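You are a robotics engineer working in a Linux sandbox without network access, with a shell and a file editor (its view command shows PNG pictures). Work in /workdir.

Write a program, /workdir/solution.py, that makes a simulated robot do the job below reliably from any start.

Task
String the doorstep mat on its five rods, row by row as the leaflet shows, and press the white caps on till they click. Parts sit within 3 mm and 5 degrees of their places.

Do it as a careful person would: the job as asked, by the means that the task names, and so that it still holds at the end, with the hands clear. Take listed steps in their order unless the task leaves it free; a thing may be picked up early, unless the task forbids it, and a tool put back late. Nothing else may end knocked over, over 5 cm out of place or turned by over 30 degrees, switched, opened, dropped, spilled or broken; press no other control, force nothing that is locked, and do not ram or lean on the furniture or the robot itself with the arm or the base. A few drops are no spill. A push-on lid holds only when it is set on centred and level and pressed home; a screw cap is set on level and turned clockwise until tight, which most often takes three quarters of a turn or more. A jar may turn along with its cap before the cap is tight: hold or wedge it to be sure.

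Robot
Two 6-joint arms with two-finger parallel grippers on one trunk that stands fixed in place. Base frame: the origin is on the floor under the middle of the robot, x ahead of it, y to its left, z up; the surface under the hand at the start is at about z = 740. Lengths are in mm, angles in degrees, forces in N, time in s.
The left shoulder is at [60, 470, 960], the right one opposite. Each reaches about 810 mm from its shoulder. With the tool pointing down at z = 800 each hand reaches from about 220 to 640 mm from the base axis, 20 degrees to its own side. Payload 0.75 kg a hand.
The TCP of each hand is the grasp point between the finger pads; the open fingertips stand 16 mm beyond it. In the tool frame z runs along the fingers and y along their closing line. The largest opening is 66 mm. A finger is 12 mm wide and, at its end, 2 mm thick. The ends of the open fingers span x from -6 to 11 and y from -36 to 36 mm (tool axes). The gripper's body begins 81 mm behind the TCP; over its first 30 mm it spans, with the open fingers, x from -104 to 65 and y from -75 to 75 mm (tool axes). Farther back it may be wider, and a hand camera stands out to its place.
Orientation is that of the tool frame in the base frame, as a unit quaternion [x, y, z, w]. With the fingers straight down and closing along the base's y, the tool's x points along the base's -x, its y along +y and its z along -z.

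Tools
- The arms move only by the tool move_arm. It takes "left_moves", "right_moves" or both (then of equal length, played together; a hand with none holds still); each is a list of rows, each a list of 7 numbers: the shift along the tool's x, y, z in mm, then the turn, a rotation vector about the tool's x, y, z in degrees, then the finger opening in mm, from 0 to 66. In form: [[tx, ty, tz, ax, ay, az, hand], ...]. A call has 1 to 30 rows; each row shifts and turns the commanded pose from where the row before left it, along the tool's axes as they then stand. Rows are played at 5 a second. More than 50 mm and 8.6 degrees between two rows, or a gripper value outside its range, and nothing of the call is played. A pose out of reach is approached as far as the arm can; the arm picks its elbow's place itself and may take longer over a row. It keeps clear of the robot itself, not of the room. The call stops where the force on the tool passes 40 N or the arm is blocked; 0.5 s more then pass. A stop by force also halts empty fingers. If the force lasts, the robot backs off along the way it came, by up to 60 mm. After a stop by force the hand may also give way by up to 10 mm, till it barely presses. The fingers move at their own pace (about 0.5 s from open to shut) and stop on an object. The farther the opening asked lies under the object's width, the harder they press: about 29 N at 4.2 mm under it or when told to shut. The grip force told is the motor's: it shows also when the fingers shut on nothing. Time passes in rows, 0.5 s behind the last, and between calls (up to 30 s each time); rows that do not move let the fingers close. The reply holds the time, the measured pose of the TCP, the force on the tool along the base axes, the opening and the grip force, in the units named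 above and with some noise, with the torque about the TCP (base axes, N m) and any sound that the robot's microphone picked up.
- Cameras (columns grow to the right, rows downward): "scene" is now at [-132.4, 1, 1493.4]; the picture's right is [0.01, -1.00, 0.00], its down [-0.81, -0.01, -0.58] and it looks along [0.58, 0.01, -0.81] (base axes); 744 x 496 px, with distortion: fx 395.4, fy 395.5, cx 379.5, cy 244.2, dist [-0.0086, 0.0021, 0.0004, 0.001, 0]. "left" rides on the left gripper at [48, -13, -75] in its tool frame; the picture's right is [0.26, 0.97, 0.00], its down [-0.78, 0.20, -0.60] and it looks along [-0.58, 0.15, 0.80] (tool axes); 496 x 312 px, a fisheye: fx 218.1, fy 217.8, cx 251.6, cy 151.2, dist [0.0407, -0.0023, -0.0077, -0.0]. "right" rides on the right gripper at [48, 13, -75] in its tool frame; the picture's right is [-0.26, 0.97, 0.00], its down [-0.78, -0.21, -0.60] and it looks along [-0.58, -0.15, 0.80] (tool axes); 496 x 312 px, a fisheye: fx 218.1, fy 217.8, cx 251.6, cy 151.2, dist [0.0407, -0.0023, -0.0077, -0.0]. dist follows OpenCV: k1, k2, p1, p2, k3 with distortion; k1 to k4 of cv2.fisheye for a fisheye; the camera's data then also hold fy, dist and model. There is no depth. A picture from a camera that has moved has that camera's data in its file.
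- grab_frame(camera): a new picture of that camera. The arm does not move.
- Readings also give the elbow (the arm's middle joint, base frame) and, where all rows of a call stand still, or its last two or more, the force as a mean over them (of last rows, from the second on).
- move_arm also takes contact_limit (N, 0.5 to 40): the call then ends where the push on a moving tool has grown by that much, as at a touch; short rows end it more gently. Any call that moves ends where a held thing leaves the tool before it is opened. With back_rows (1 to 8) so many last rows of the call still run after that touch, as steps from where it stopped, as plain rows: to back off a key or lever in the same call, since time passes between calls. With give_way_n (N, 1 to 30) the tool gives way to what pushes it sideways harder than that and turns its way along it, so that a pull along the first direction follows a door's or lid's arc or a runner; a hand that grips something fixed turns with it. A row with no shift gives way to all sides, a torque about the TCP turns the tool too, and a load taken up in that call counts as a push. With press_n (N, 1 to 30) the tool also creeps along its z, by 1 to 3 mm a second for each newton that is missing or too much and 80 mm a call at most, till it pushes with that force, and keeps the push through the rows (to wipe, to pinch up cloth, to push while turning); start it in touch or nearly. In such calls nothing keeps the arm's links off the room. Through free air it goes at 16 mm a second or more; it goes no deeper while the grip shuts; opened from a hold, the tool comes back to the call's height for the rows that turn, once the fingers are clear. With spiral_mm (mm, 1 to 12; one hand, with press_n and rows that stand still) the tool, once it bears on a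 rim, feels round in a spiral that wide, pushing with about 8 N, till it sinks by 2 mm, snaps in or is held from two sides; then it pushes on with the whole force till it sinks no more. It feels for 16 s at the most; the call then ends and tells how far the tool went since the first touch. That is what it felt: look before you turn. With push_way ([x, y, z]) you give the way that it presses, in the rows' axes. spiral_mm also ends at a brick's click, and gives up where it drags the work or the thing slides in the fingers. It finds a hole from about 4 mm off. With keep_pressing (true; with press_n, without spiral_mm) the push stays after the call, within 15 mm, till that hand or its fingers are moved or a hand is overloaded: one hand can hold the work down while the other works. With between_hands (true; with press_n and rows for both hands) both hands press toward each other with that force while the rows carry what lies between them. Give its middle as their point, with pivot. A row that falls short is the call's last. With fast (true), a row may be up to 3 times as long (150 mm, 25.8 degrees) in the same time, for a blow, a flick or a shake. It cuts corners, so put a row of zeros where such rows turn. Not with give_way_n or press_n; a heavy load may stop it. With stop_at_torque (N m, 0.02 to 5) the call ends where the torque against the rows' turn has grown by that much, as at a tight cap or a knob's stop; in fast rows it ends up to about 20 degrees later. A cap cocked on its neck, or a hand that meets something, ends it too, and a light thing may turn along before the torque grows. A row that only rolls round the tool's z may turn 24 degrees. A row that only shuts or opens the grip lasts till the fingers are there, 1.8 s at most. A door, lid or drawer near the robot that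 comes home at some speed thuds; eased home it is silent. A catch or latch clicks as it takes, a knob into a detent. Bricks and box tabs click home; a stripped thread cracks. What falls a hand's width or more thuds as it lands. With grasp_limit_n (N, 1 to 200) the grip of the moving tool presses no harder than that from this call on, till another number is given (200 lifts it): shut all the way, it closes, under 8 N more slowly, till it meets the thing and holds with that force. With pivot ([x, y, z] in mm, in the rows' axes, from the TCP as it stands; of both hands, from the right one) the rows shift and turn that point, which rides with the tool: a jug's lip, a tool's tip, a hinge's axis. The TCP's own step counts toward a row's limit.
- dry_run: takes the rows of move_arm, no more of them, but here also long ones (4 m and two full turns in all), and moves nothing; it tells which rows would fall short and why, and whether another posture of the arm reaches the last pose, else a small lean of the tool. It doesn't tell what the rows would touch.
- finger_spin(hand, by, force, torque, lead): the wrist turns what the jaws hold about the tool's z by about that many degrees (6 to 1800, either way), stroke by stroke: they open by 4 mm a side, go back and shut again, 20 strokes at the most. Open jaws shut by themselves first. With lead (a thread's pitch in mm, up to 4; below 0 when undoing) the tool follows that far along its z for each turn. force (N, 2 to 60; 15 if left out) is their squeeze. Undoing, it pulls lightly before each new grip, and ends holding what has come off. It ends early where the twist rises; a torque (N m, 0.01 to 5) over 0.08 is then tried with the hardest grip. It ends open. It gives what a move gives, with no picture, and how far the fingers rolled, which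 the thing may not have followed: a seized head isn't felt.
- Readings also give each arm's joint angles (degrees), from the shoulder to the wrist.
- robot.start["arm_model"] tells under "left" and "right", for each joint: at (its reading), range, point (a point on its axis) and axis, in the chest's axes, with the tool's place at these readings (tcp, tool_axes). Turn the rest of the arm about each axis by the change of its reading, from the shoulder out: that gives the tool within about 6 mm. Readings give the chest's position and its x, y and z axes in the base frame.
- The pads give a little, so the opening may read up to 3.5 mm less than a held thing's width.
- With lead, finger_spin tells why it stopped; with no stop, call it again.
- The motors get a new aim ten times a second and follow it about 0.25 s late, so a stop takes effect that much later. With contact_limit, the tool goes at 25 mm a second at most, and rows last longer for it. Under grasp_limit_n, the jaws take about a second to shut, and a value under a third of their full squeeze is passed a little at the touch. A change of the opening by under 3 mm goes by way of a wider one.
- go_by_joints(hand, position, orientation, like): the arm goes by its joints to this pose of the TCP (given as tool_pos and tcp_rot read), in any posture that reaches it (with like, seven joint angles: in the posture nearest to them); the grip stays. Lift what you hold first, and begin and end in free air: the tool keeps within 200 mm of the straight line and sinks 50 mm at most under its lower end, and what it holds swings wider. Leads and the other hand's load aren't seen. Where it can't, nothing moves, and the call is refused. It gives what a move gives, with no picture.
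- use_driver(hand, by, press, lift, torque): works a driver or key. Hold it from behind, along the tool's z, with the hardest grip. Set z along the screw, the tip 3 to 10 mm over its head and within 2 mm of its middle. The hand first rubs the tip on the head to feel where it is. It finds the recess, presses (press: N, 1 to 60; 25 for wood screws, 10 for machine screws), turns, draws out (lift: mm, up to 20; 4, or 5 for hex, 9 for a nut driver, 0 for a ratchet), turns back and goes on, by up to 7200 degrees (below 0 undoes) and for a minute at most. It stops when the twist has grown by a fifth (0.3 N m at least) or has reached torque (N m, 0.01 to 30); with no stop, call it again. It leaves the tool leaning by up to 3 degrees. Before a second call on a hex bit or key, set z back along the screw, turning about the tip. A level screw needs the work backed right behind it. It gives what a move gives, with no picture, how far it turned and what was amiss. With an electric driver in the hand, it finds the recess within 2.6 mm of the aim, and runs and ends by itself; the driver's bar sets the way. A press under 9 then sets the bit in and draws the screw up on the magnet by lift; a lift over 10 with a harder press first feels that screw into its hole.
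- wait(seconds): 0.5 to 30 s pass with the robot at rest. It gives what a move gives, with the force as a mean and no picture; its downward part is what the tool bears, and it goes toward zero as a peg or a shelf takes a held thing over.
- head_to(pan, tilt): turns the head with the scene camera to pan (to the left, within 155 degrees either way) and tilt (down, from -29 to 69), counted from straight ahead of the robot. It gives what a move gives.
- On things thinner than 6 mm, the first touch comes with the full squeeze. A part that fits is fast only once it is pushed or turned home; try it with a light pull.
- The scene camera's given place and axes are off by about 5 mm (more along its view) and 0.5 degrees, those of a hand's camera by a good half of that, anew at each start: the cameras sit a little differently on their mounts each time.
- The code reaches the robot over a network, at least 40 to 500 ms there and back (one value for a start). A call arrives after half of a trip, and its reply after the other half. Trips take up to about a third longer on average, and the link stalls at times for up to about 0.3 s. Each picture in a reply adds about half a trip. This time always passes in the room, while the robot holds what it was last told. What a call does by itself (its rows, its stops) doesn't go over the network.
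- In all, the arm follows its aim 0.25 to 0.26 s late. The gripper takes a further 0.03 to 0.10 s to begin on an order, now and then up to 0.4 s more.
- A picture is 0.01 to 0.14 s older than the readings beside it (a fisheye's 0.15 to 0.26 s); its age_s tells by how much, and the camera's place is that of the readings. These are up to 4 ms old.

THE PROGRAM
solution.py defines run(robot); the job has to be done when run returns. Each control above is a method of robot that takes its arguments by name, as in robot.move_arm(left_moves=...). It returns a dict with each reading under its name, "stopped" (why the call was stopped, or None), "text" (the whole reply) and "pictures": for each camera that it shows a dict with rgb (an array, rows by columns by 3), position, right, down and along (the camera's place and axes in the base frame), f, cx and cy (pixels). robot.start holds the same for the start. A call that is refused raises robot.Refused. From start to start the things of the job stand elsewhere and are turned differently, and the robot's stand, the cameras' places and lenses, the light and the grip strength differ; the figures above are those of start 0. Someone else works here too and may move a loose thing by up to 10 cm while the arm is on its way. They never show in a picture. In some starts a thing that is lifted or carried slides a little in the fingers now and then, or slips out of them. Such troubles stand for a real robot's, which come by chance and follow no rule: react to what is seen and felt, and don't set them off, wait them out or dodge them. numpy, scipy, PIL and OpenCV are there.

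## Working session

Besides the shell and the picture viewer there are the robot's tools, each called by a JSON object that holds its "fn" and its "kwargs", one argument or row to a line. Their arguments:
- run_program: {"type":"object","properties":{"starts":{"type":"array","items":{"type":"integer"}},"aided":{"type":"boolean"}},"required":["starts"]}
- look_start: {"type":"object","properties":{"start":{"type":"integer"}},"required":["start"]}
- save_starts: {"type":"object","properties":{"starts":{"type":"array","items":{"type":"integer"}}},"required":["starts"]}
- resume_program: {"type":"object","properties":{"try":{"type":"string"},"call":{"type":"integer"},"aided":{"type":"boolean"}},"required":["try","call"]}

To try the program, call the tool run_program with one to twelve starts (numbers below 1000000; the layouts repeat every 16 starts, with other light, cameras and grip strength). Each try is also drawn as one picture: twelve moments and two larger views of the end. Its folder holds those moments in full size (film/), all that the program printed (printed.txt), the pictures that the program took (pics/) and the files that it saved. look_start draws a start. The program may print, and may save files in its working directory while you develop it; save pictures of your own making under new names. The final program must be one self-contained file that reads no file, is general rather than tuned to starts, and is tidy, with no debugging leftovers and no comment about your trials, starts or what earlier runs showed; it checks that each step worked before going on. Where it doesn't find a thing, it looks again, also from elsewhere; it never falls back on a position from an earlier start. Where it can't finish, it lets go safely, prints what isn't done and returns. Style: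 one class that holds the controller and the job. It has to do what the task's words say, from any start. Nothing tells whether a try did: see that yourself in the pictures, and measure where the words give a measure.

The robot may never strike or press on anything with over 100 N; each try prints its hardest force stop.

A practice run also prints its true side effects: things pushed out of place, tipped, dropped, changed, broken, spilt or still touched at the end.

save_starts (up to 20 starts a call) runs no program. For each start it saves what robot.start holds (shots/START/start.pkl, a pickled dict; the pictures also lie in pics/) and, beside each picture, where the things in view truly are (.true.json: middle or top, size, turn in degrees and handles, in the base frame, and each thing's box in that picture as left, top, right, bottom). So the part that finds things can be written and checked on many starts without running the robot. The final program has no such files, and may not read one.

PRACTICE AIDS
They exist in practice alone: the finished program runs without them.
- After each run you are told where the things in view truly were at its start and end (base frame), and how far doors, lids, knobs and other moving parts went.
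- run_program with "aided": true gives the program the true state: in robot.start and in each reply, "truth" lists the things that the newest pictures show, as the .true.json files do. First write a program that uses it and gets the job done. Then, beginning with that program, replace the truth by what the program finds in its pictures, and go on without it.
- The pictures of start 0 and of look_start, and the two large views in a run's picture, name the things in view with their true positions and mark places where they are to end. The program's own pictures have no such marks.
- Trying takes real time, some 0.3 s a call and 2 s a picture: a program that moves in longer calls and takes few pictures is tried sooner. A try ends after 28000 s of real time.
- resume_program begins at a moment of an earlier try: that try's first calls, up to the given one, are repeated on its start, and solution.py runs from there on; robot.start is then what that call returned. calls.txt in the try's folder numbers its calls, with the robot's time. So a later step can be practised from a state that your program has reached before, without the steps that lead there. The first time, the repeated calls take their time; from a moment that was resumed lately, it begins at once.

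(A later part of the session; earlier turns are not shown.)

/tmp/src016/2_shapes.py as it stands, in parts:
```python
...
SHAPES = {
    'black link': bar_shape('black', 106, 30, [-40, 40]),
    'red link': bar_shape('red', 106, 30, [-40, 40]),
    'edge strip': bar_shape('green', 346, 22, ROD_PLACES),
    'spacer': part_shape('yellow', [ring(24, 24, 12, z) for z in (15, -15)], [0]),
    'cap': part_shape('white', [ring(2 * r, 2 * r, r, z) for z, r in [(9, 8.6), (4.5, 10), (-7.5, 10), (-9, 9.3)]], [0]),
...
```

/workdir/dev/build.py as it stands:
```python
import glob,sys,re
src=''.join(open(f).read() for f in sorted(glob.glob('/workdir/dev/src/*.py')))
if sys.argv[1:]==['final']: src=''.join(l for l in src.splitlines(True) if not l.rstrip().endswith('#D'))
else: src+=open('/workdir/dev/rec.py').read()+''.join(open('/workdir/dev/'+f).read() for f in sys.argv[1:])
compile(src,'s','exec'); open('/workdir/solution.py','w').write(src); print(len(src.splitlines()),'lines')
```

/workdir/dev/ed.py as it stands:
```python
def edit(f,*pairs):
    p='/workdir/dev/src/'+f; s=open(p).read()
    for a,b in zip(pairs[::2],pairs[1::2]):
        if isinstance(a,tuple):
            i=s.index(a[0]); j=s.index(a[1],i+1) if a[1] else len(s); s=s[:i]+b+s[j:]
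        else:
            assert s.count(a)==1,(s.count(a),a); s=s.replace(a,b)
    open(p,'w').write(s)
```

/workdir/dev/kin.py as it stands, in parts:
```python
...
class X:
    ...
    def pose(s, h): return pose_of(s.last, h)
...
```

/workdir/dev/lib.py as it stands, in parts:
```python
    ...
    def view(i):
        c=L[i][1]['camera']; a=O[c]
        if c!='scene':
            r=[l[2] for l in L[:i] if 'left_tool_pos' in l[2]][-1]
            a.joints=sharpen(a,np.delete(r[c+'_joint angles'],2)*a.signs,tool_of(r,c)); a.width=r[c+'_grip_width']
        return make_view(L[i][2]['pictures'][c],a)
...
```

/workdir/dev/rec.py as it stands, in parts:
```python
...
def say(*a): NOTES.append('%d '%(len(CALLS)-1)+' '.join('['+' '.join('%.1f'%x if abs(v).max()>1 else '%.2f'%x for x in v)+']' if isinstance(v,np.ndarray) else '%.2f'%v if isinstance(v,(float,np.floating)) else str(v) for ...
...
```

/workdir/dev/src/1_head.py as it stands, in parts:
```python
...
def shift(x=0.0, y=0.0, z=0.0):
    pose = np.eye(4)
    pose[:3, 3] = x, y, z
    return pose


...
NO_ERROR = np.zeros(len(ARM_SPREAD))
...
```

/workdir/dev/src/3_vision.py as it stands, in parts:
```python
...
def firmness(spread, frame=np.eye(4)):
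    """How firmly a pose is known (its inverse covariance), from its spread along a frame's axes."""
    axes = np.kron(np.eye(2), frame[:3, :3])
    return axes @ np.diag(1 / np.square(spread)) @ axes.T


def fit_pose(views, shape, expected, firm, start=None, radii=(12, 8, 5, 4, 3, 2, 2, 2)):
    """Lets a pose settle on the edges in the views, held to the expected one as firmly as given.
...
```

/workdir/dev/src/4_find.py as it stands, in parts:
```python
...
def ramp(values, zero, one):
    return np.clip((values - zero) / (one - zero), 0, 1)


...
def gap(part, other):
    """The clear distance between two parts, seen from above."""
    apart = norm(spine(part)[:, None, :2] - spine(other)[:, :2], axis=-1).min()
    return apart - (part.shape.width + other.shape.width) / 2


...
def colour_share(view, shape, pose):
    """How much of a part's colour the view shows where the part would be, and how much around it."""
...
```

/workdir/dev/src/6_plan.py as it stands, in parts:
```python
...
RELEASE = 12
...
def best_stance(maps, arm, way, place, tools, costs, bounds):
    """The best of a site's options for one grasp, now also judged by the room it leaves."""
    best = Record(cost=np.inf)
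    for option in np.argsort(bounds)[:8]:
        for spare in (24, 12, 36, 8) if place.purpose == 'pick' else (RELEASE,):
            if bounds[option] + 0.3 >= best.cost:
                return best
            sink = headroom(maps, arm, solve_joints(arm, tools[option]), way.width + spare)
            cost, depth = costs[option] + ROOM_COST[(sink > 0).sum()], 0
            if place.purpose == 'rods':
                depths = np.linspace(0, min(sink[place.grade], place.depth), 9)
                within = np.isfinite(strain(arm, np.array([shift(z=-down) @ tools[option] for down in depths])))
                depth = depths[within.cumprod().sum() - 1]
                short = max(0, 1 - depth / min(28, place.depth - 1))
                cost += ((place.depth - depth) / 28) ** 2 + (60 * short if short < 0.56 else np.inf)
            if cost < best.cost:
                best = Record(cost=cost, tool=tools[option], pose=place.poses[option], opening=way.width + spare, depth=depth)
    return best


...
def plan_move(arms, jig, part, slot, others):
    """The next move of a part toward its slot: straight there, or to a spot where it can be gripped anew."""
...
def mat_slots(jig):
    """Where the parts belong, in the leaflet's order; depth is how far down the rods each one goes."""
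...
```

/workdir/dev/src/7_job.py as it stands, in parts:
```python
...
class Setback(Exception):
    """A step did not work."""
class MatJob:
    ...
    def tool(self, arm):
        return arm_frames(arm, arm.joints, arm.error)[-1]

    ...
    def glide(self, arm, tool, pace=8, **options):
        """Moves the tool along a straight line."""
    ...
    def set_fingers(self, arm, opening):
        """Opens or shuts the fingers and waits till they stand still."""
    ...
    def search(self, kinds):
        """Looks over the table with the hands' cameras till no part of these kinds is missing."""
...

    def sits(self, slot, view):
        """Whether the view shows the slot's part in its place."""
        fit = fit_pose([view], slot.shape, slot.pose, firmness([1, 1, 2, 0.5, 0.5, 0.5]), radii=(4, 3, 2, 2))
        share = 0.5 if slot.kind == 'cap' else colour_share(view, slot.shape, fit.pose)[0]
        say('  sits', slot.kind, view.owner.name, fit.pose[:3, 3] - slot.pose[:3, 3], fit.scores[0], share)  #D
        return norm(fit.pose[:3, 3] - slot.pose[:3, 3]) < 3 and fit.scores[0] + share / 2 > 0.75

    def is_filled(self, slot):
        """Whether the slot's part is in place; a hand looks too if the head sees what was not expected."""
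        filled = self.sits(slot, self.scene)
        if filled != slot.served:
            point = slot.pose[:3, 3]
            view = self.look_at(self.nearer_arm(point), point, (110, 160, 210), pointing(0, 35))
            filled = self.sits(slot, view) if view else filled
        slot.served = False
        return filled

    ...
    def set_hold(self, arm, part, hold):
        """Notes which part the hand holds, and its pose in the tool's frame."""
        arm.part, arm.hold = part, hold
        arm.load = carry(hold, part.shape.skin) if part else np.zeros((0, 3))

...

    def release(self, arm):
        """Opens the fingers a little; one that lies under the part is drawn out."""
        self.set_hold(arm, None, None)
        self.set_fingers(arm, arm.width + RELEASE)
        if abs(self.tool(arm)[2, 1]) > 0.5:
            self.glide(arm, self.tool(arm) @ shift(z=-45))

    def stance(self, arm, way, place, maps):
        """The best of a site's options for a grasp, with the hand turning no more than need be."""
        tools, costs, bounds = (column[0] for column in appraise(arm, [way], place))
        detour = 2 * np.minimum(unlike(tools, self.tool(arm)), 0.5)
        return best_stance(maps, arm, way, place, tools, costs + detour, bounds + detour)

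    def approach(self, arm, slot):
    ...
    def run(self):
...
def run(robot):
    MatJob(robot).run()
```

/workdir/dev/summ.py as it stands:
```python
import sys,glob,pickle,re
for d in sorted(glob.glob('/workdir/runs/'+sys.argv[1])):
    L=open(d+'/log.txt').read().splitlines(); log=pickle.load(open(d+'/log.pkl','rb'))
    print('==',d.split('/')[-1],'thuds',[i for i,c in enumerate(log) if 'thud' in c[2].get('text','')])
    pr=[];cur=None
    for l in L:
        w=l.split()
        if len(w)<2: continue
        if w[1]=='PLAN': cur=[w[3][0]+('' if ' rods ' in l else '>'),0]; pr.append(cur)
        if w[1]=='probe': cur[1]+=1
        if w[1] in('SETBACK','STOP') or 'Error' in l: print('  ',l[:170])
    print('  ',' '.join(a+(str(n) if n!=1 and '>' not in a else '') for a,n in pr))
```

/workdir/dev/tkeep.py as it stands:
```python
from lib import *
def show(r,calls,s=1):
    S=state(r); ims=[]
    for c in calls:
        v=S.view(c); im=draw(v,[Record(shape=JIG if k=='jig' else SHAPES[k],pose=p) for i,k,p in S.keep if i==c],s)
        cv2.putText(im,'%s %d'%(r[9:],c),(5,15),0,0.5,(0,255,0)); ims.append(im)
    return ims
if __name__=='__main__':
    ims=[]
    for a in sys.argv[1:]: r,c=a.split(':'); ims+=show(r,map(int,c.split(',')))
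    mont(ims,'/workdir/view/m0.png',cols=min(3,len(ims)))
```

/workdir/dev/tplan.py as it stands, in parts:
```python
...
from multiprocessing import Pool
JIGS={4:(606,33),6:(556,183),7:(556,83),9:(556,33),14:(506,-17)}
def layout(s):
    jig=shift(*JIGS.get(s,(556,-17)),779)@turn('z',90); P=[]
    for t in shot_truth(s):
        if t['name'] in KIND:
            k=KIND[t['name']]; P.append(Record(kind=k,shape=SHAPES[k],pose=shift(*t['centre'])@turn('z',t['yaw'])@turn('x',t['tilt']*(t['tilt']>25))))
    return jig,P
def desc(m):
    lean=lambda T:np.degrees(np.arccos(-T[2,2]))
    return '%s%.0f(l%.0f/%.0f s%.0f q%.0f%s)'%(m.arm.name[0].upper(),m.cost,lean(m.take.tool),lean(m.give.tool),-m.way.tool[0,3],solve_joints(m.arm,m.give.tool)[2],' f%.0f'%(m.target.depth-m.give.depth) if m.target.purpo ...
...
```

View /workdir/view/m0.png

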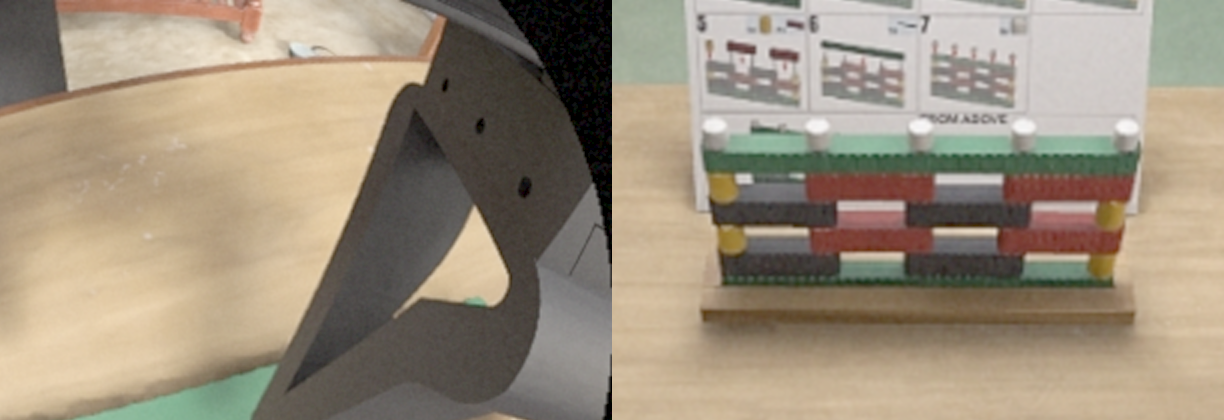

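```bash
cd /workdir/dev; export OMP_NUM_THREADS=1; cp -r src /tmp/src018; python - <<'E'
from ed import edit
edit('7_job.py',("    def release","    def stance"),'''    def release(self, arm):
        """Opens the fingers a little; one that lies under the part is drawn out, also if the arm halts once."""
        self.set_hold(arm, None, None)
        with suppress(Setback):
            self.set_fingers(arm, arm.width + RELEASE)
        back = self.tool(arm) @ shift(z=-45)
        if abs(back[2, 1]) > 0.5:
            try:
                self.glide(arm, back)
            except Setback:
                self.glide(arm, back)

''',
("    def sits","    def is_filled"),'''    def sits(self, slot, view):
        """Whether the view shows the slot's part in its place; a cap stands a little high till it has clicked."""
        fit = fit_pose([view], slot.shape, slot.pose, firmness([1, 1, 2, 0.5, 0.5, 0.5]), radii=(4, 3, 2, 2))
        share = 0.5 if slot.kind == 'cap' else colour_share(view, slot.shape, fit.pose)[0]
        leeway = 6 if slot.kind == 'cap' and not slot.clicked else 3
        say('  sits', slot.kind, view.owner.name, fit.pose[:3, 3] - slot.pose[:3, 3], fit.scores[0], share)  #D
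        return norm(fit.pose[:3, 3] - slot.pose[:3, 3]) < leeway and fit.scores[0] + share / 2 > 0.75

''')
edit('6_plan.py',"                cost += ((place.depth - depth) / 28) ** 2 + (60 * short if short < 0.56 else np.inf)\n",
"                fall = place.depth - depth\n                cost += (fall / 28) ** 2 + 16 * ramp(fall, 82, 98) + (60 * short if short < 0.56 else np.inf)\n")
E
sed -i 's/9:(556,33)/9:(556,33),12:(556,33)/' tplan.py; python tplan.py 9 12 4 6 7 14 | cut -c1-330
cat > exp6.py <<'E'
def MAIN(job):
    pick,feed=job.pick,job.feed; rng=np.random.default_rng(int(abs(job.arms[0].joints).sum()*1000))
    def pick2(part,move):
        pick(part,move); slot=job.open[0]; arm=move.arm
        if not hasattr(slot,'dropped'):
            slot.dropped=True
            if slot.row in (3,4): return
            job.glide(arm,shift(z=rng.uniform(0,20))@job.tool(arm)); say('INJECT drop',part.kind)
            job.set_hold(arm,None,None); job.set_fingers(arm,arm.width+7); raise Setback('injected')
    def feed2(arm,tool,slot):
        if slot.kind=='cap' and len(job.open) in (5,3,1) and not hasattr(slot,'left'):
            slot.left=True
            for i in range(14):
                d=tool[2,3]-job.tool(arm)[2,3]
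                if arm.push>6.5 or d>8.5: break
                job.glide(arm,shift(z=-d-3)@tool,5)
            say('INJECT unclicked',d)
            if d>5: job.release(arm); raise Setback('injected')
        return feed(arm,tool,slot)
    job.pick,job.feed=pick2,feed2
    job.run()
E
python build.py exp6.py
```

```text
9:  b:L9(l44/43 s40 q66 f0) b:R35(l50/50 s40 q45 f104) s:L7(l10/10 s-4 q59 @446,33)R1(l30/30 s2 q69 f11) s:L1(l20/20 s-5 q66 f18) r:R9(l0/0 s10 q53 @446,-47)L4(l43/43 s10 q47 f32) r:R3(l35/35 s20 q45 f27) b:L1(l25/25 s-0 q47 f14) b:L11(l50/50 s40 q39 f39) s:L6(l10/10 s-4 q59 @446,33)R1(l30/30 s2 q69 f0) s:L1(l20/20 s-5 q60 f0) r
12:  b:L3(l43/43 s20 q64 f5) b:L24(l0/53 s10 q65 @446,313)L6(l25/90 s-0 q82 f34) s:R6(l40/40 s-12 q75 f0) s:L1(l20/20 s-5 q66 f18) r:L8(l44/43 s10 q47 f32) r:R3(l35/35 s20 q46 f33) b:L1(l25/25 s-0 q47 f14) b:L13(l0/0 s-0 q59 @446,73)R8(l50/50 s40 q45 f44) s:L6(l10/10 s-4 q59 @446,33)R1(l30/30 s2 q69 f0) s:L1(l20/20 s-5 q60 f0) r
4:  b:L6(l43/43 s20 q40 f11) b:L32(l34/57 s20 q104 @376,193)L6(l25/90 s10 q73 f34) s:L7(l10/10 s-4 q55 @456,33)R2(l40/40 s-8 q66 f0) s:L1(l30/30 s2 q64 f0) r:R27(l15/15 s-0 q64 @456,-46)L21(l50/50 s40 q31 f80) r:R11(l50/50 s40 q36 f0) b:L3(l43/43 s20 q40 f0) b:L22(l20/56 s-20 q65 @456,-86)R5(l15/90 s-0 q68 f0) s:L7(l10/10 s-4 q5
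6:  b:L3(l43/43 s20 q74 f11) b:L8(l20/20 s-20 q43 f60) s:L3(l50/50 s0 q61 f0) s:L1(l20/20 s-5 q68 f18) r:R7(l15/15 s-0 q61 @326,63)L1(l0/0 s10 q42 f22) r:R9(l15/15 s-0 q72 @406,-97)L4(l43/43 s10 q46 f38) b:L0(l0/0 s-0 q56 f0) b:L1(l25/25 s-0 q44 f14) s:L3(l40/40 s4 q56 f16) s:L0(l0/0 s-2 q62 f0) r:L0(l20/20 s-0 q57 f0) r:R7(l0/0
7:  b:L22(l35/35 s40 q66 f0) b:L9(l43/43 s10 q38 f62) s:L13(l50/50 s-15 q34 f0) s:L1(l20/20 s-5 q60 f18) r:R8(l0/0 s-0 q88 @326,-77)L3(l25/25 s20 q44 f35) r:R3(l43/43 s20 q40 f0) b:L0(l15/15 s-0 q49 f7) b:L3(l43/43 s10 q39 f8) s:L11(l50/50 s8 q36 f29) s:L0(l10/10 s-4 q63 f0) r:R7(l0/0 s-0 q88 @326,-77)L1(l35/35 s-0 q50 f0) r:R8(
14:  b:L7(l35/35 s40 q73 f8) b:L15(l50/50 s-0 q32 f77) s:L7(l0/0 s-2 q57 @396,23)R1(l30/30 s2 q75 f11) s:L1(l20/20 s-5 q63 f18) r:R15(l50/50 s-20 q37 f55) r:R2(l0/0 s10 q41 f22) b:L1(l20/20 s-0 q52 f11) b:L8(l50/50 s40 q49 f44) s:L6(l10/10 s-4 q56 @396,-16)R0(l0/0 s-2 q51 f1) s:L1(l10/10 s-4 q60 f0) r:R2(l43/43 s10 q43 f0) r:R0(
1628 lines
```

{"fn": "run_program", "kwargs": {
  "starts": [85,87,89,92,95],
  "aided": true
}}

```text
start 85: the program ran to its end; ended at 1158 s after 569 calls; force stops 0; side effects: none; picture: runs/019_start85/film.png
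truly, at the start (base frame, mm): black mat link middle [416.0, 268.0, 764.0], turned 38.0 degrees; black mat link middle [608.0, 82.0, 764.0], turned 90.0 degrees; round spacer middle [467.0, 112.0, 764.0], turned -27.0 degrees; red mat link middle [455.0, -162.0, 764.0], turned -83.0 degrees; red mat link middle [481.0, -427.0, 764.0], turned 140.0 degrees; round spacer middle [567.0, 284.0, 764.0], turned -131.0 degrees; black mat link middle [547.0, 195.0, 764.0], turned 12.0 degrees; black mat link middle [657.0, 277.0, 764.0], turned -30.0 degrees; round spacer middle [365.0, 439.0, 764.0], turned 121.0 degrees; red mat link middle [330.0, -41.0, 764.0], turned -85.0 degrees; red mat link middle [689.0, -315.0, 764.0], turned 123.0 degrees; round spacer middle [648.0, 359.0, 764.0], turned -123.0 degrees; long edge strip middle [396.0, -17.0, 760.0], turned -90.0 degrees; rod cap middle [361.0, -316.0, 758.0], turned -70.0 degrees; rod cap middle [407.0, -447.0, 758.0], turned -75.0 degrees; rod cap middle [412.0, -541.0, 749.0], turned -32.0 degrees
truly, at the end (base frame, mm): black mat link middle [556.0, 102.0, 854.0], turned -90.0 degrees; black mat link middle [610.0, 82.0, 764.0], turned 90.0 degrees; round spacer middle [557.0, -178.0, 794.0], turned -9.0 degrees; red mat link middle [556.0, 22.0, 824.0], turned -90.0 degrees; red mat link middle [481.0, -427.0, 764.0], turned 140.0 degrees; round spacer middle [556.0, 143.0, 824.0], turned -144.0 degrees; black mat link middle [556.0, 102.0, 794.0], turned -90.0 degrees; black mat link middle [556.0, -58.0, 794.0], turned 90.0 degrees; round spacer middle [365.0, 439.0, 764.0], turned 121.0 degrees; red mat link middle [556.0, -138.0, 824.0], turned -90.0 degrees; red mat link middle [749.0, -281.0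, 761.0], turned 116.0 degrees; round spacer middle [648.0, 359.0, 764.0], turned -123.0 degrees; long edge strip middle [396.0, -17.0, 760.0], turned -90.0 degrees; rod cap middle [361.0, -316.0, 758.0], turned -70.0 degrees; rod cap middle [407.0, -447.0, 758.0], turned -75.0 degrees; rod cap middle [412.0, -541.0, 749.0], turned -32.0 degrees
Not done: black link of row 3, spacer of row 3, spacer of row 4, red link of row 4, red link of row 4, edge strip of row 5, cap of row 6, cap of row 6, cap of row 6, cap of row 6, cap of row 6 (no black link is in sight and in reach).
filled 7 setbacks 23 cpu 367

start 87: the program ran to its end; ended at 2167 s after 1220 calls; force stops 0; side effects: none; picture: runs/019_start87/film.png
truly, at the start (base frame, mm): black mat link middle [476.0, 338.0, 764.0], turned 37.0 degrees; black mat link middle [617.0, 119.0, 764.0], turned -80.0 degrees; round spacer middle [333.0, 371.0, 764.0], turned 21.0 degrees; red mat link middle [622.0, -412.0, 752.0], turned -9.0 degrees; red mat link middle [494.0, -399.0, 762.0], turned -110.0 degrees; round spacer middle [391.0, 356.0, 764.0], turned 102.0 degrees; black mat link middle [636.0, 343.0, 764.0], turned -159.0 degrees; black mat link middle [387.0, 572.0, 761.0], turned 149.0 degrees; round spacer middle [400.0, 465.0, 764.0], turned -116.0 degrees; red mat link middle [506.0, -202.0, 764.0], turned -90.0 degrees; red mat link middle [318.0, -222.0, 764.0], turned 78.0 degrees; round spacer middle [487.0, 489.0, 764.0], turned 165.0 degrees; long edge strip middle [396.0, 83.0, 760.0], turned -90.0 degrees; rod cap middle [380.0, -281.0, 758.0], turned 9.0 degrees; rod cap middle [416.0, -235.0, 758.0], turned 170.0 degrees; rod cap middle [490.0, -293.0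, 758.0], turned -179.0 degrees
truly, at the end (base frame, mm): black mat link middle [556.0, 204.0, 854.0], turned -90.0 degrees; black mat link middle [557.0, 203.0, 794.0], turned -90.0 degrees; round spacer middle [556.0, -77.0, 854.0], turned 76.0 degrees; red mat link middle [556.0, -37.0, 884.0], turned -90.0 degrees; red mat link middle [557.0, 124.0, 884.0], turned -90.0 degrees; round spacer middle [556.0, -76.0, 794.0], turned 151.0 degrees; black mat link middle [557.0, 43.0, 794.0], turned 90.0 degrees; black mat link middle [557.0, 44.0, 854.0], turned -90.0 degrees; round spacer middle [557.0, 243.0, 884.0], turned -108.0 degrees; red mat link middle [557.0, 123.0, 824.0], turned -90.0 degrees; red mat link middle [556.0, -36.0, 824.0], turned 90.0 degrees; round spacer middle [557.0, 243.0, 824.0], turned 168.0 degrees; long edge strip middle [556.0, 83.0, 910.0], turned -90.0 degrees; rod cap middle [556.0, -77.0, 931.0], turned 82.0 degrees; rod cap middle [556.0, 163.0, 931.0], turned -11.0 degrees; rod cap middle [556.0, 83.0, 931.0], turned -107.0 degrees
filled 18 setbacks 15 cpu 175

start 89: the program ran to its end; ended at 2747 s after 1669 calls; force stops 0; side effects: none; picture: runs/019_start89/film.png
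truly, at the start (base frame, mm): black mat link middle [441.0, 73.0, 764.0], turned -90.0 degrees; black mat link middle [485.0, 140.0, 764.0], turned 86.0 degrees; round spacer middle [570.0, 479.0, 764.0], turned -40.0 degrees; red mat link middle [571.0, -409.0, 764.0], turned -97.0 degrees; red mat link middle [547.0, -286.0, 764.0], turned -19.0 degrees; round spacer middle [310.0, 475.0, 764.0], turned -75.0 degrees; black mat link middle [630.0, 390.0, 764.0], turned 104.0 degrees; black mat link middle [401.0, 241.0, 764.0], turned -159.0 degrees; round spacer middle [642.0, 482.0, 764.0], turned -63.0 degrees; red mat link middle [645.0, -318.0, 764.0], turned 75.0 degrees; red mat link middle [462.0, -440.0, 762.0], turned 156.0 degrees; round spacer middle [635.0, 276.0, 764.0], turned -149.0 degrees; long edge strip middle [372.0, -1.0, 760.0], turned 87.0 degrees; rod cap middle [358.0, -287.0, 758.0], turned 136.0 degrees; rod cap middle [395.0, -341.0, 758.0], turned -30.0 degrees; rod cap middle [476.0, -357.0, 758.0], turned -90.0 degrees
truly, at the end (base frame, mm): black mat link middle [557.0, -6.0, 794.0], turned -90.0 degrees; black mat link middle [557.0, 154.0, 794.0], turned 90.0 degrees; round spacer middle [557.0, -127.0, 854.0], turned 37.0 degrees; red mat link middle [557.0, 74.0, 884.0], turned -90.0 degrees; red mat link middle [556.0, 74.0, 824.0], turned -90.0 degrees; round spacer middle [557.0, 194.0, 884.0], turned 143.0 degrees; black mat link middle [557.0, -6.0, 854.0], turned 90.0 degrees; black mat link middle [557.0, 154.0, 854.0], turned 90.0 degrees; round spacer middle [557.0, 194.0, 824.0], turned -113.0 degrees; red mat link middle [556.0, -86.0, 824.0], turned 90.0 degrees; red mat link middle [557.0, -87.0, 884.0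], turned -90.0 degrees; round spacer middle [557.0, -126.0, 794.0], turned -127.0 degrees; long edge strip middle [557.0, 33.0, 910.0], turned 90.0 degrees; rod cap middle [557.0, 114.0, 931.0], turned 45.0 degrees; rod cap middle [557.0, 34.0, 931.0], turned 42.0 degrees; rod cap middle [556.0, -126.0, 931.0], turned -141.0 degrees
filled 18 setbacks 18 cpu 244

start 92: the program ran to its end; ended at 2087 s after 1221 calls; force stops 0; side effects: none; picture: runs/019_start92/film.png
truly, at the start (base frame, mm): black mat link middle [389.0, 465.0, 764.0], turned 177.0 degrees; black mat link middle [539.0, 394.0, 764.0], turned -13.0 degrees; round spacer middle [429.0, 235.0, 764.0], turned -18.0 degrees; red mat link middle [328.0, -206.0, 764.0], turned 65.0 degrees; red mat link middle [648.0, -421.0, 764.0], turned 168.0 degrees; round spacer middle [442.0, 126.0, 764.0], turned -9.0 degrees; black mat link middle [557.0, 503.0, 763.0], turned 69.0 degrees; black mat link middle [673.0, 354.0, 764.0], turned -62.0 degrees; round spacer middle [353.0, 389.0, 764.0], turned 54.0 degrees; red mat link middle [665.0, -320.0, 764.0], turned 170.0 degrees; red mat link middle [478.0, -80.0, 764.0], turned 89.0 degrees; round spacer middle [367.0, 338.0, 764.0], turned 91.0 degrees; long edge strip middle [346.0, 82.0, 760.0], turned 94.0 degrees; rod cap middle [316.0, -302.0, 758.0], turned 169.0 degrees; rod cap middle [393.0, -233.0, 758.0], turned -71.0 degrees; rod cap middle [455.0, -353.0, 758.0], turned 110.0 degrees
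truly, at the end (base frame, mm): black mat link middle [557.0, -7.0, 854.0], turned -90.0 degrees; black mat link middle [557.0, -7.0, 794.0], turned 90.0 degrees; round spacer middle [556.0, 192.0, 824.0], turned 75.0 degrees; red mat link middle [557.0, 74.0, 884.0], turned 90.0 degrees; red mat link middle [556.0, -87.0, 884.0], turned -90.0 degrees; round spacer middle [556.0, -127.0, 794.0], turned -7.0 degrees; black mat link middle [556.0, 152.0, 854.0], turned -90.0 degrees; black mat link middle [557.0, 154.0, 794.0], turned -90.0 degrees; round spacer middle [556.0, 193.0, 884.0], turned 65.0 degrees; red mat link middle [557.0, -87.0, 824.0], turned -90.0 degrees; red mat link middle [556.0, 73.0, 824.0], turned 90.0 degrees; round spacer middle [556.0, -128.0, 854.0], turned -169.0 degrees; long edge strip middle [556.0, 33.0, 910.0], turned 90.0 degrees; rod cap middle [556.0, -127.0, 931.0], turned -98.0 degrees; rod cap middle [556.0, 33.0, 931.0], turned 29.0 degrees; rod cap middle [556.0, -47.0, 931.0], turned 170.0 degrees
filled 18 setbacks 15 cpu 141

start 95: the program ran to its end; ended at 2569 s after 1429 calls; force stops 0; side effects: lm cap0 on the floor; picture: runs/019_start95/film.png
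truly, at the start (base frame, mm): black mat link middle [366.0, 268.0, 764.0], turned -90.0 degrees; black mat link middle [369.0, 408.0, 764.0], turned -64.0 degrees; round spacer middle [316.0, 104.0, 764.0], turned 120.0 degrees; red mat link middle [345.0, -327.0, 764.0], turned -90.0 degrees; red mat link middle [498.0, -337.0, 764.0], turned -42.0 degrees; round spacer middle [414.0, 494.0, 755.0], turned -74.0 degrees; black mat link middle [520.0, 372.0, 764.0], turned -111.0 degrees; black mat link middle [617.0, 340.0, 764.0], turned -93.0 degrees; round spacer middle [464.0, 417.0, 764.0], turned -100.0 degrees; red mat link middle [354.0, -151.0, 764.0], turned -89.0 degrees; red mat link middle [472.0, -134.0, 764.0], turned -96.0 degrees; round spacer middle [687.0, 260.0, 764.0], turned 133.0 degrees; long edge strip middle [396.0, -17.0, 760.0], turned -90.0 degrees; rod cap middle [285.0, -404.0, 753.0], turned 64.0 degrees; rod cap middle [349.0, -463.0, 758.0], turned 148.0 degrees; rod cap middle [395.0, -355.0, 758.0], turned -127.0 degrees
truly, at the end (base frame, mm): black mat link middle [556.0, 102.0, 854.0], turned 90.0 degrees; black mat link middle [557.0, -57.0, 854.0], turned -90.0 degrees; round spacer middle [556.0, 144.0, 824.0], turned -130.0 degrees; red mat link middle [557.0, -137.0, 884.0], turned 90.0 degrees; red mat link middle [556.0, -137.0, 824.0], turned -90.0 degrees; round spacer middle [556.0, 143.0, 884.0], turned -68.0 degrees; black mat link middle [556.0, -58.0, 794.0], turned -90.0 degrees; black mat link middle [557.0, 103.0, 794.0], turned -90.0 degrees; round spacer middle [557.0, -177.0, 854.0], turned 16.0 degrees; red mat link middle [556.0, 23.0, 884.0], turned -90.0 degrees; red mat link middle [557.0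, 23.0, 824.0], turned -90.0 degrees; round spacer middle [556.0, -177.0, 794.0], turned 19.0 degrees; long edge strip middle [557.0, -16.0, 910.0], turned -90.0 degrees; rod cap middle [556.0, -97.0, 931.0], turned -120.0 degrees; rod cap middle [556.0, 63.0, 931.0], turned -2.0 degrees; rod cap middle [556.0, -17.0, 931.0], turned -109.0 degrees
Not done: cap of row 6 (the cap is not where it was seen).
filled 17 setbacks 30 cpu 306
```

```bash
cd /workdir/dev; python summ.py '019*' | grep -v injected
```

```text
== 019_start85 thuds [102]
   464 SETBACK the fingers did not close on the red link
   553 SETBACK the black link cannot be gripped as it lies
   555 SETBACK no black link is in sight and in reach
   556 SETBACK no black link is in sight and in reach
   557 SETBACK no black link is in sight and in reach
   558 SETBACK no black link is in sight and in reach
   559 SETBACK no black link is in sight and in reach
   560 SETBACK no black link is in sight and in reach
   561 SETBACK no black link is in sight and in reach
   562 SETBACK no black link is in sight and in reach
   563 SETBACK no black link is in sight and in reach
   564 SETBACK no black link is in sight and in reach
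   565 SETBACK no black link is in sight and in reach
   566 SETBACK no black link is in sight and in reach
   567 SETBACK no black link is in sight and in reach
   568 SETBACK no black link is in sight and in reach
   569 SETBACK no black link is in sight and in reach
   b0 b b> b> b s0 s s0 s2 r0 r r0 r0 r b
== 019_start87 thuds [104]
   b0 b b0 b s> s s0 s r> r> r r0 r b b s s r> r r4 e0 e c> c> c c> c> c c0 c c0 c c0 c
== 019_start89 thuds [101]
   322 SETBACK the spacer is not where it was seen
   1292 SETBACK the cap does not go on
   1337 SETBACK the cap is not where it was seen
   1648 SETBACK no cap is in sight and in reach
   b0 b b0 b s> s> s s0 s r> r> r r0 r b b s> s s r> r r e0 e c> c> c c> c10 c> c> c c0 c4 c0 c c0 c
== 019_start92 thuds [313, 375]
   b0 b b> b> b s0 s s0 s r0 r r0 r b b> b s> s s r r e0 e c> c> c c> c> c c0 c c0 c c0 c
== 019_start95 thuds [393, 1203]
   847 STOP ['stopped in row 10 (right hand): the held thing left the tool; the commanded pose is now the measured one']
   847 SETBACK the edge strip slipped out of the fingers
   1219 SETBACK the fingers did not close on the cap
   1228 SETBACK the cap is not where it was seen
   1237 SETBACK the cap is not where it was seen
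   1263 SETBACK no cap is in sight and in reach
   1272 SETBACK the cap is not where it was seen
   1298 SETBACK no cap is in sight and in reach
   1306 SETBACK the cap is not where it was seen
   1333 SETBACK no cap is in sight and in reach
   1341 SETBACK the cap is not where it was seen
   1349 SETBACK the cap is not where it was seen
   1358 SETBACK the cap is not where it was seen
   1385 SETBACK no cap is in sight and in reach
   1411 SETBACK no cap is in sight and in reach
   1420 SETBACK the cap is not where it was seen
   1428 SETBACK the cap is not where it was seen
   b0 b b> b> b s> s> s s0 s r> r> r r0 r b b> b s> s s r r e0 e0 e c> c> c c0 c c0 c c0 c c0 c>
```

```bash
cd /workdir/runs; grep -E "PLAN|INJECT|jig|inspect|found black" 019_start85/log.txt | sed -n '4,16p;27,40p' | cut -c1-140; echo; grep -A26 -m1 "INJECT uncl" 019_start87/log.txt | grep -vE "glide|travel|changes" | cut -c1-100; echo; awk '$1>=1030 && $1<=1180' 019_start89/log.txt | grep -E "PLAN|held|probe|SETB|gripped|inspect|INJ|near"| cut -c1-140
```

```text
78   found black link [605.6 80.8 763.8] 0.40 left
78 jig [552.4 -17.9 778.8] parts 18
81   inspect black link [604.9 80.7 763.9] [-0.70 -0.09 0.15] up 1.00 [0.66] 1.00
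81 PLAN 1 black link [604.9 80.7 763.9] left 31.41 rods [-40.0 0.0 25.2] lean 43 43 depth 155 t 163
101 INJECT drop black link
107   inspect black link [544.3 194.6 764.3] [-0.47 0.11 0.33] up 1.00 [0.71] 0.19
107 PLAN 1 black link [544.3 194.6 764.3] left 8.87 rods [-20.0 0.0 21.2] lean 44 43 depth 155 t 231
150   inspect black link [655.3 275.8 764.2] [-0.53 -0.47 0.17] up 1.00 [0.69] 1.00
150 PLAN 1 black link [655.3 275.8 764.2] left 13.31 rest [-10.0 0.0 10.3] lean 15 14 depth 0 t 300
169 INJECT drop black link
172   found black link [650.9 276.3 764.0] 0.40 scene
174   inspect black link [652.6 276.1 764.0] [1.7 -0.3 -0.0] up 1.00 [0.71] 1.00
174 PLAN 1 black link [652.6 276.1 764.0] left 13.26 rest [0.0 0.0 10.3] lean 15 14 depth 0 t 333
314 INJECT drop spacer
319   inspect spacer [561.2 286.5 767.8] [-2.1 1.9 3.8] up 0.98 [0.74] 0.96
321   inspect spacer [561.1 285.5 767.7] [-2.2 0.9 3.7] up 0.99 [0.72 0.75] 0.96
321 PLAN 2 spacer [561.1 285.5 767.7] left 1.09 rods [5.4 0.0 7.6] lean 11 20 depth 107 t 563
371   inspect red link [450.6 -161.2 763.7] [-0.2 1.3 -0.3] up 1.00 [0.81] 1.00
371 PLAN 2 red link [450.6 -161.2 763.7] right 13.84 rods [-40.0 0.0 9.5] lean 50 49 depth 50 t 639
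385 INJECT drop red link
390   inspect red link [452.3 -160.2 764.0] [-0.6 1.6 -0.0] up 1.00 [0.82] 1.00
390 PLAN 2 red link [452.3 -160.2 764.0] right 13.83 rods [-40.0 0.0 9.5] lean 50 49 depth 50 t 670
425   inspect red link [685.5 -317.4 764.3] [0.57 -0.48 0.33] up 1.00 [0.86] 1.00
425 PLAN 2 red link [685.5 -317.4 764.3] right 7.85 rods [-10.0 0.0 16.8] lean 30 24 depth 93 t 718
442 INJECT drop red link
447   inspect red link [715.7 -297.3 761.2] [1.4 -0.9 0.6] up 0.00 [0.78] 1.00
449   inspect red link [715.7 -297.3 761.3] [1.4 -0.9 0.7] up 0.00 [0.78 0.79] 1.00

913 INJECT unclicked 9.00
914 SETBACK injected
918   sits cap scene [0.19 0.05 0.99] 0.74 0.50
920   sits cap left [0.25 -0.11 0.84] 0.69 0.50
925    depth 0.98 False
926    depth 4.19 False
927    depth 7.61 False
928    depth 8.83 False
929    depth 9.01 False
930    depth 9.28 False
931    depth 9.68 False

1042   held [-2.7 0.0 -1.4 0.0 -2.2 -0.0] [0.81] at [557.6 118.9 954.5]
1042   probe (0, 0) 10.27 12.00
1068   held [0.20 -0.07 0.05 -0.00 0.57 0.03] [0.77] at [554.1 115.8 940.2]
1068   probe (2, 0.5) 10.24 12.00
1095   held [-0.49 -0.05 -0.36 -0.00 -0.57 0.02] [0.72] at [554.9 117.9 939.0]
1095   probe (-2, -0.5) 10.01 12.00
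1124   held [-0.29 -0.01 -0.23 -0.01 -0.09 0.02] [0.79] at [557.4 117.9 952.4]
1124   probe (0, 2) 9.45 11.98
1155   held [0.04 -0.01 -0.01 -0.01 0.17 0.03] [0.80] at [557.5 117.1 953.4]
1155   probe (0, -2) 9.41 11.62
```

```bash
cd /workdir/runs; awk '$1>=985 && $1<=1040' 019_start89/log.txt | grep -vE "travel|changes|glide"| cut -c1-120 | tr '\n' ';' | sed 's/  */ /g;s/False//g'; echo; awk '$1>=1030 && $1<=1039' 019_start89/log.txt | grep glide | tail -3;  awk '$1>=1292 && $1<=1420' 019_start89/log.txt | grep -E "PLAN|held|probe|SETB|inspect|INJ|found"| cut -c1-140; echo; awk '$1>=449 && $1<=470' 019_start85/log.txt | grep -E "PLAN|held|probe|SETB|inspect|near|grip"| cut -c1-140; cd ../dev; python tkeep.py 019_start89:$(grep -E "inspect" ../runs/019_start89/log.txt | awk '$1<1040{c=$1} END{print c}'),1042,1095
```

```text
985 gripped 18.00 20.00;988 held [0.31 -0.30 0.55 0.05 0.10 -0.00] [0.73] at [479.1 -353.3 781.4];989 INJECT drop cap;990 SETBACK injected;992 sits cap scene [-0.00 0.00 -0.01] 0.16 0.50;992 found cap [484.9 -295.0 758.0] 0.38 scene;994 inspect cap [484.9 -295.0 758.9] [0.06 0.01 0.96] up 0.00 [0.45] 0.95;996 inspect cap [485.2 -294.6 759.0] [0.3 0.4 1.0] up -0.00 [0.43 0.65] 0.97;996 PLAN 6 cap [485.2 -294.6 759.0] right 6.12 rods [-13.2 0.0 7.5] lean 20 69 depth 12 t 1667;1000 near [-0.3 -0.2 -1.0 -0.1 -0.0 -0.0] [0.77];1004 near [-0.36 -0.09 -0.92 -0.08 -0.01 -0.33] [0.74 0.76];1006 gripped 19.20 20.00;1009 held [-1.9 -0.0 6.6 -0.0 -10.7 0.0] [0.56] at [483.3 -296.8 776.7];1014 held [0.33 -0.30 0.33 0.03 0.39 0.05] [0.72] at [556.9 117.3 943.6];1014 probe (0, 0) 12.10 12.00;1016 depth -2.02 ;1017 depth 0.92 ;1018 depth 3.98 ;1019 depth 4.78 ;1020 depth 6.96 ;1021 depth 11.22 ;1022 depth 12.07 ;1023 depth 12.07 ;1024 depth 13.21 ;1025 depth 13.57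 ;1026 depth 13.68 ;1027 depth 13.81 ;1028 depth 13.71 ;1029 depth 15.88 ;1030 depth 15.95 ;1031 depth 16.07 ;1032 depth 16.15 ;1033 depth 16.23 ;1034 depth 16.22 ;1035 depth 16.23 ;
1036     glide [-4.4 -4.5 36.2] miss [-4.6 0.6 -34.9 -1.3 2.6 0.2] F [-5.8 -8.4 6.4] w 18.90 q3 31.58
1037     glide [0.0 0.0 40.9] miss [-0.9 -2.0 -18.6 -1.6 1.4 -0.5] F [-7.2 -11.7 0.2] w 18.90 q3 20.70
1039     glide [-2.3 2.0 -8.0] miss [1.1 -0.5 3.2 0.1 -0.2 -0.4] F [0.8 -0.2 1.8] w 18.90 q3 28.52
1292 SETBACK the cap does not go on
1303   found cap [350.4 63.2 758.0] 0.30 scene
1305   inspect cap [349.7 65.6 760.1] [-0.8 2.4 2.1] up -1.00 [0.64] 0.85
1307   inspect cap [349.0 63.3 758.8] [-1.4 0.0 0.8] up -1.00 [0.60 0.58] 0.70
1307 PLAN 6 cap [349.0 63.3 758.8] right 12.69 rest [8.0 0.0 -13.9] lean 46 39 depth 0 t 2037
1322   held [-3.3 -0.1 -1.9 0.0 -6.2 -0.0] [0.40] at [349.8 63.0 787.2]
1331   found cap [411.1 35.2 758.0] 0.32 scene
1333   inspect cap [409.1 36.0 758.0] [-1.9 0.9 -0.0] up 1.00 [0.52] 0.64
1335   inspect cap [410.6 36.5 757.7] [-0.4 1.3 -0.3] up 1.00 [0.52 0.45] 0.84
1337   inspect cap [410.1 36.1 757.8] [-0.99 0.90 -0.19] up 1.00 [0.53 0.41 0.30] 0.83
1337 SETBACK the cap is not where it was seen
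1341   inspect cap [362.7 -282.4 758.0] [0.17 0.66 -0.03] up 1.00 [0.70] 1.00
1341 PLAN 6 cap [362.7 -282.4 758.0] right 8.13 rest [2.5 0.0 12.0] lean 0 0 depth 0 t 2139
1358   held [0.16 -0.31 0.23 -0.05 -0.77 -0.01] [0.52] at [364.0 -282.5 788.0]
1367   found cap [408.9 -43.9 758.0] 0.48 scene
1369   inspect cap [409.3 -41.7 757.7] [0.4 2.1 -0.3] up 1.00 [0.69] 0.89
1369 PLAN 6 cap [409.3 -41.7 757.7] left 2.89 rods [-5.3 0.0 14.2] lean 30 29 depth 12 t 2188
1384   held [-2.3 0.3 -2.2 -0.0 -7.1 -0.0] [0.44] at [409.7 -42.6 782.2]
1388   held [0.9 0.0 1.0 0.0 5.7 -0.0] [0.77] at [558.6 120.6 950.2]
1393   held [-0.08 0.04 0.01 -0.02 -0.34 0.01] [0.57] at [557.4 118.3 951.8]
1393   probe (0, 0) 0.69 12.00
1411   inspect cap [398.8 -338.1 757.9] [-1.0 -1.1 -0.1] up 1.00 [0.68] 0.98
1411 PLAN 6 cap [398.8 -338.1 757.9] right 5.26 rods [-5.7 0.0 11.9] lean 49 49 depth 12 t 2248

449   inspect red link [715.7 -297.3 761.3] [1.4 -0.9 0.7] up 0.00 [0.78 0.79] 1.00
449 PLAN 2 red link [715.7 -297.3 761.3] right 35.64 rods [-10.0 -21.9 0.0] lean 28 90 depth 120 t 760
456   near [-0.29 -0.85 0.36 -0.05 -0.02 0.28] [0.69]
462   near [-0.25 -0.85 0.31 -0.07 -0.01 0.23] [0.69 0.75]
463   gripped 0.00 30.00
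464 SETBACK the fingers did not close on the red link
469   inspect red link [326.4 -40.5 764.0] [0.11 0.45 -0.04] up 1.00 [0.73] 1.00
469 PLAN 2 red link [326.4 -40.5 764.0] right 2.71 rods [-10.0 0.0 16.8] lean 24 24 depth 93 t 807
```

View /workdir/view/m0.png

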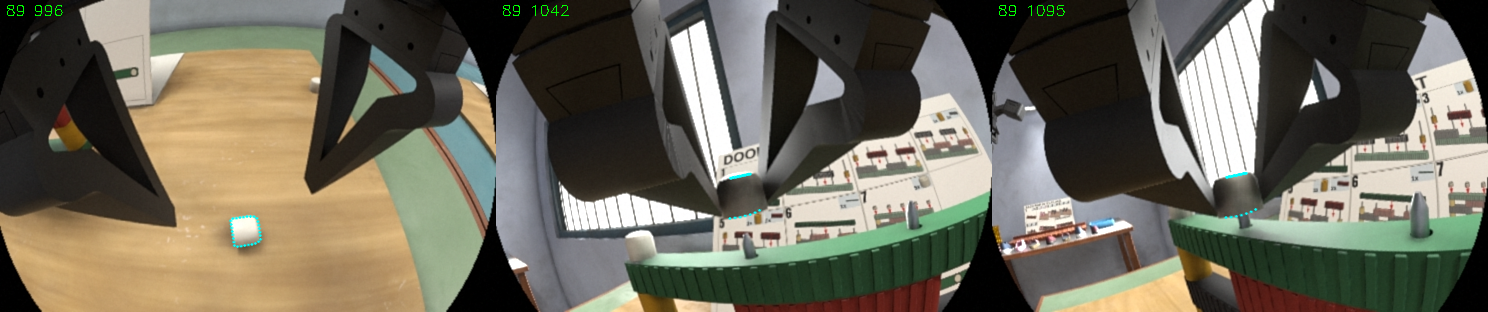

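```bash
cd /workdir/runs; awk '$1>=1020 && $1<=1035' 019_start89/log.txt | grep glide | sed 's/.*miss//' | cut -c1-90; cd ../dev; cat > t.py <<'E'
import glob,re,numpy as np
R=[]
for f in sorted(glob.glob('/workdir/runs/01[689]*/log.txt')):
    n=0
    for l in open(f):
        w=l.split()
        if len(w)<2: continue
        if w[1] in('probe','sits'): n=0
        if w[1]=='glide': F=[float(x) for x in re.search(r'F \[(.*?)\]',l)[1].split()]; q=float(w[-1])
        if w[1]=='depth':
            n+=1
            if w[3]=='True': R.append((n,float(w[2]),F[2],np.hypot(*F[:2]),q))
R=np.array(R); print(len(R)); print(np.percentile(R,[0,10,50,90,97,100],axis=0).round(1))
E
python t.py; cat > t2.py <<'E'
from tplan import *
for s in (5,7):
  for dx in (-3,-1.5,0,1.5,3):
    arms=[Record(name=n,side=g,shoulder=shift(60,470*g,960),error=NO_ERROR) for n,g in (('left',1),('right',-1))]
    jig,P=layout(s); slot=mat_slots(jig)[0]
    p=sorted([p for p in P if p.kind==slot.kind],key=lambda p:gap(p,Record(shape=SHAPES['edge strip'],pose=jig@shift(y=-30))))[0]
    p.pose=shift(dx)@p.pose; m=plan_move(arms,jig,p,slot,[u for u in P if u is not p])
    print(s,dx,p.pose[:2,3],desc(m) if m.cost<np.inf else 'FAIL',*((m.take.tool[:3,1],m.take.opening,m.way.cost) if m.cost<np.inf else ()))
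E
OMP_NUM_THREADS=1 python t2.py
```

```text
 [0.6 0.8 1.8 0.4 -0.1 -0.1] F [2.1 2.3 2.1] w 19.20 q3 33.98
 [-0.05 -0.30 -0.26 0.12 0.21 -0.18] F [-0.5 -1.7 2.4] w 19.20 q3 34.53
 [0.9 1.0 3.2 0.1 -0.8 0.3] F [4.4 6.9 7.2] w 19.20 q3 34.88
 [0.2 0.1 4.0 0.3 0.0 -0.1] F [1.9 4.1 5.4] w 19.20 q3 34.96
 [0.5 0.4 2.9 0.2 -0.5 0.1] F [3.6 7.7 9.5] w 19.20 q3 35.56
 [0.4 0.2 3.6 0.2 -0.3 -0.0] F [4.9 6.8 9.8] w 18.90 q3 35.77
 [-0.0 0.1 3.9 0.2 -0.1 0.0] F [0.7 0.1 10.0] w 18.90 q3 36.11
 [0.4 0.2 3.9 0.3 -0.4 0.0] F [4.7 7.5 13.9] w 18.90 q3 36.59
 [0.1 0.2 4.1 0.2 -0.1 -0.0] F [1.1 1.9 12.7] w 18.90 q3 36.72
 [0.4 0.4 1.8 0.4 -0.3 0.1] F [3.7 6.6 14.4] w 19.20 q3 37.47
 [0.3 0.2 3.9 0.2 -0.2 0.0] F [2.1 4.8 14.7] w 18.90 q3 37.62
 [0.3 0.3 3.9 0.2 -0.3 0.0] F [2.7 5.0 16.3] w 18.90 q3 37.84
 [-0.0 0.2 3.9 0.2 -0.3 0.2] F [3.7 5.0 16.5] w 18.90 q3 38.42
 [0.2 0.1 3.9 0.2 -0.1 -0.1] F [0.3 2.4 17.7] w 18.90 q3 38.55
 [0.2 0.2 4.0 0.2 -0.2 0.0] F [-0.9 0.9 19.2] w 18.90 q3 38.70
 [0.3 0.1 4.0 0.2 -0.4 0.1] F [3.0 4.8 21.9] w 18.90 q3 39.19
84
[[ 4.   9.1  8.   0.6 36.5]
 [ 6.  10.4  9.9  2.8 46. ]
 [ 7.5 12.3 12.2  6.8 58.5]
 [11.  13.5 14.4  9.4 66.9]
 [13.  14.  15.4 10.6 71.5]
 [14.  15.1 16.  12.5 97. ]]
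5 -3 [605.  82.] L32(l43/43 s40 q58 f0) [1.   0.09 0.  ] 31.2 8.60923076923077
5 -1.5 [606.5  82. ] L33(l43/43 s40 q58 f0) [1.   0.09 0.  ] 31.2 8.60923076923077
5 0 [608.  82.] L33(l43/43 s40 q58 f0) [ 1.   -0.    0.09] 31.2 8.60923076923077
5 1.5 [609.5  82. ] L26(l43/43 s40 q58 f0) [1.   0.09 0.  ] 35.2 8.60923076923077
5 3 [611.  82.] L22(l50/50 s40 q63 f0) [1.   0.09 0.  ] 35.2 8.60923076923077
7 -3 [614. 119.] L30(l43/43 s20 q68 f0) [1.   0.09 0.  ] 35.2 6.6523076923076925
7 -1.5 [615.5 119. ] L21(l43/43 s20 q68 f0) [1.   0.09 0.  ] 35.2 6.6523076923076925
7 0 [617. 119.] L22(l35/35 s40 q66 f0) [ 0.98  0.17 -0.09] 47.2 8.60923076923077
7 1.5 [618.5 119. ] L21(l35/35 s40 q66 f0) [1.   0.09 0.  ] 35.2 8.60923076923077
7 3 [620. 119.] L22(l35/35 s40 q66 f0) [1.   0.09 0.  ] 35.2 8.60923076923077
```

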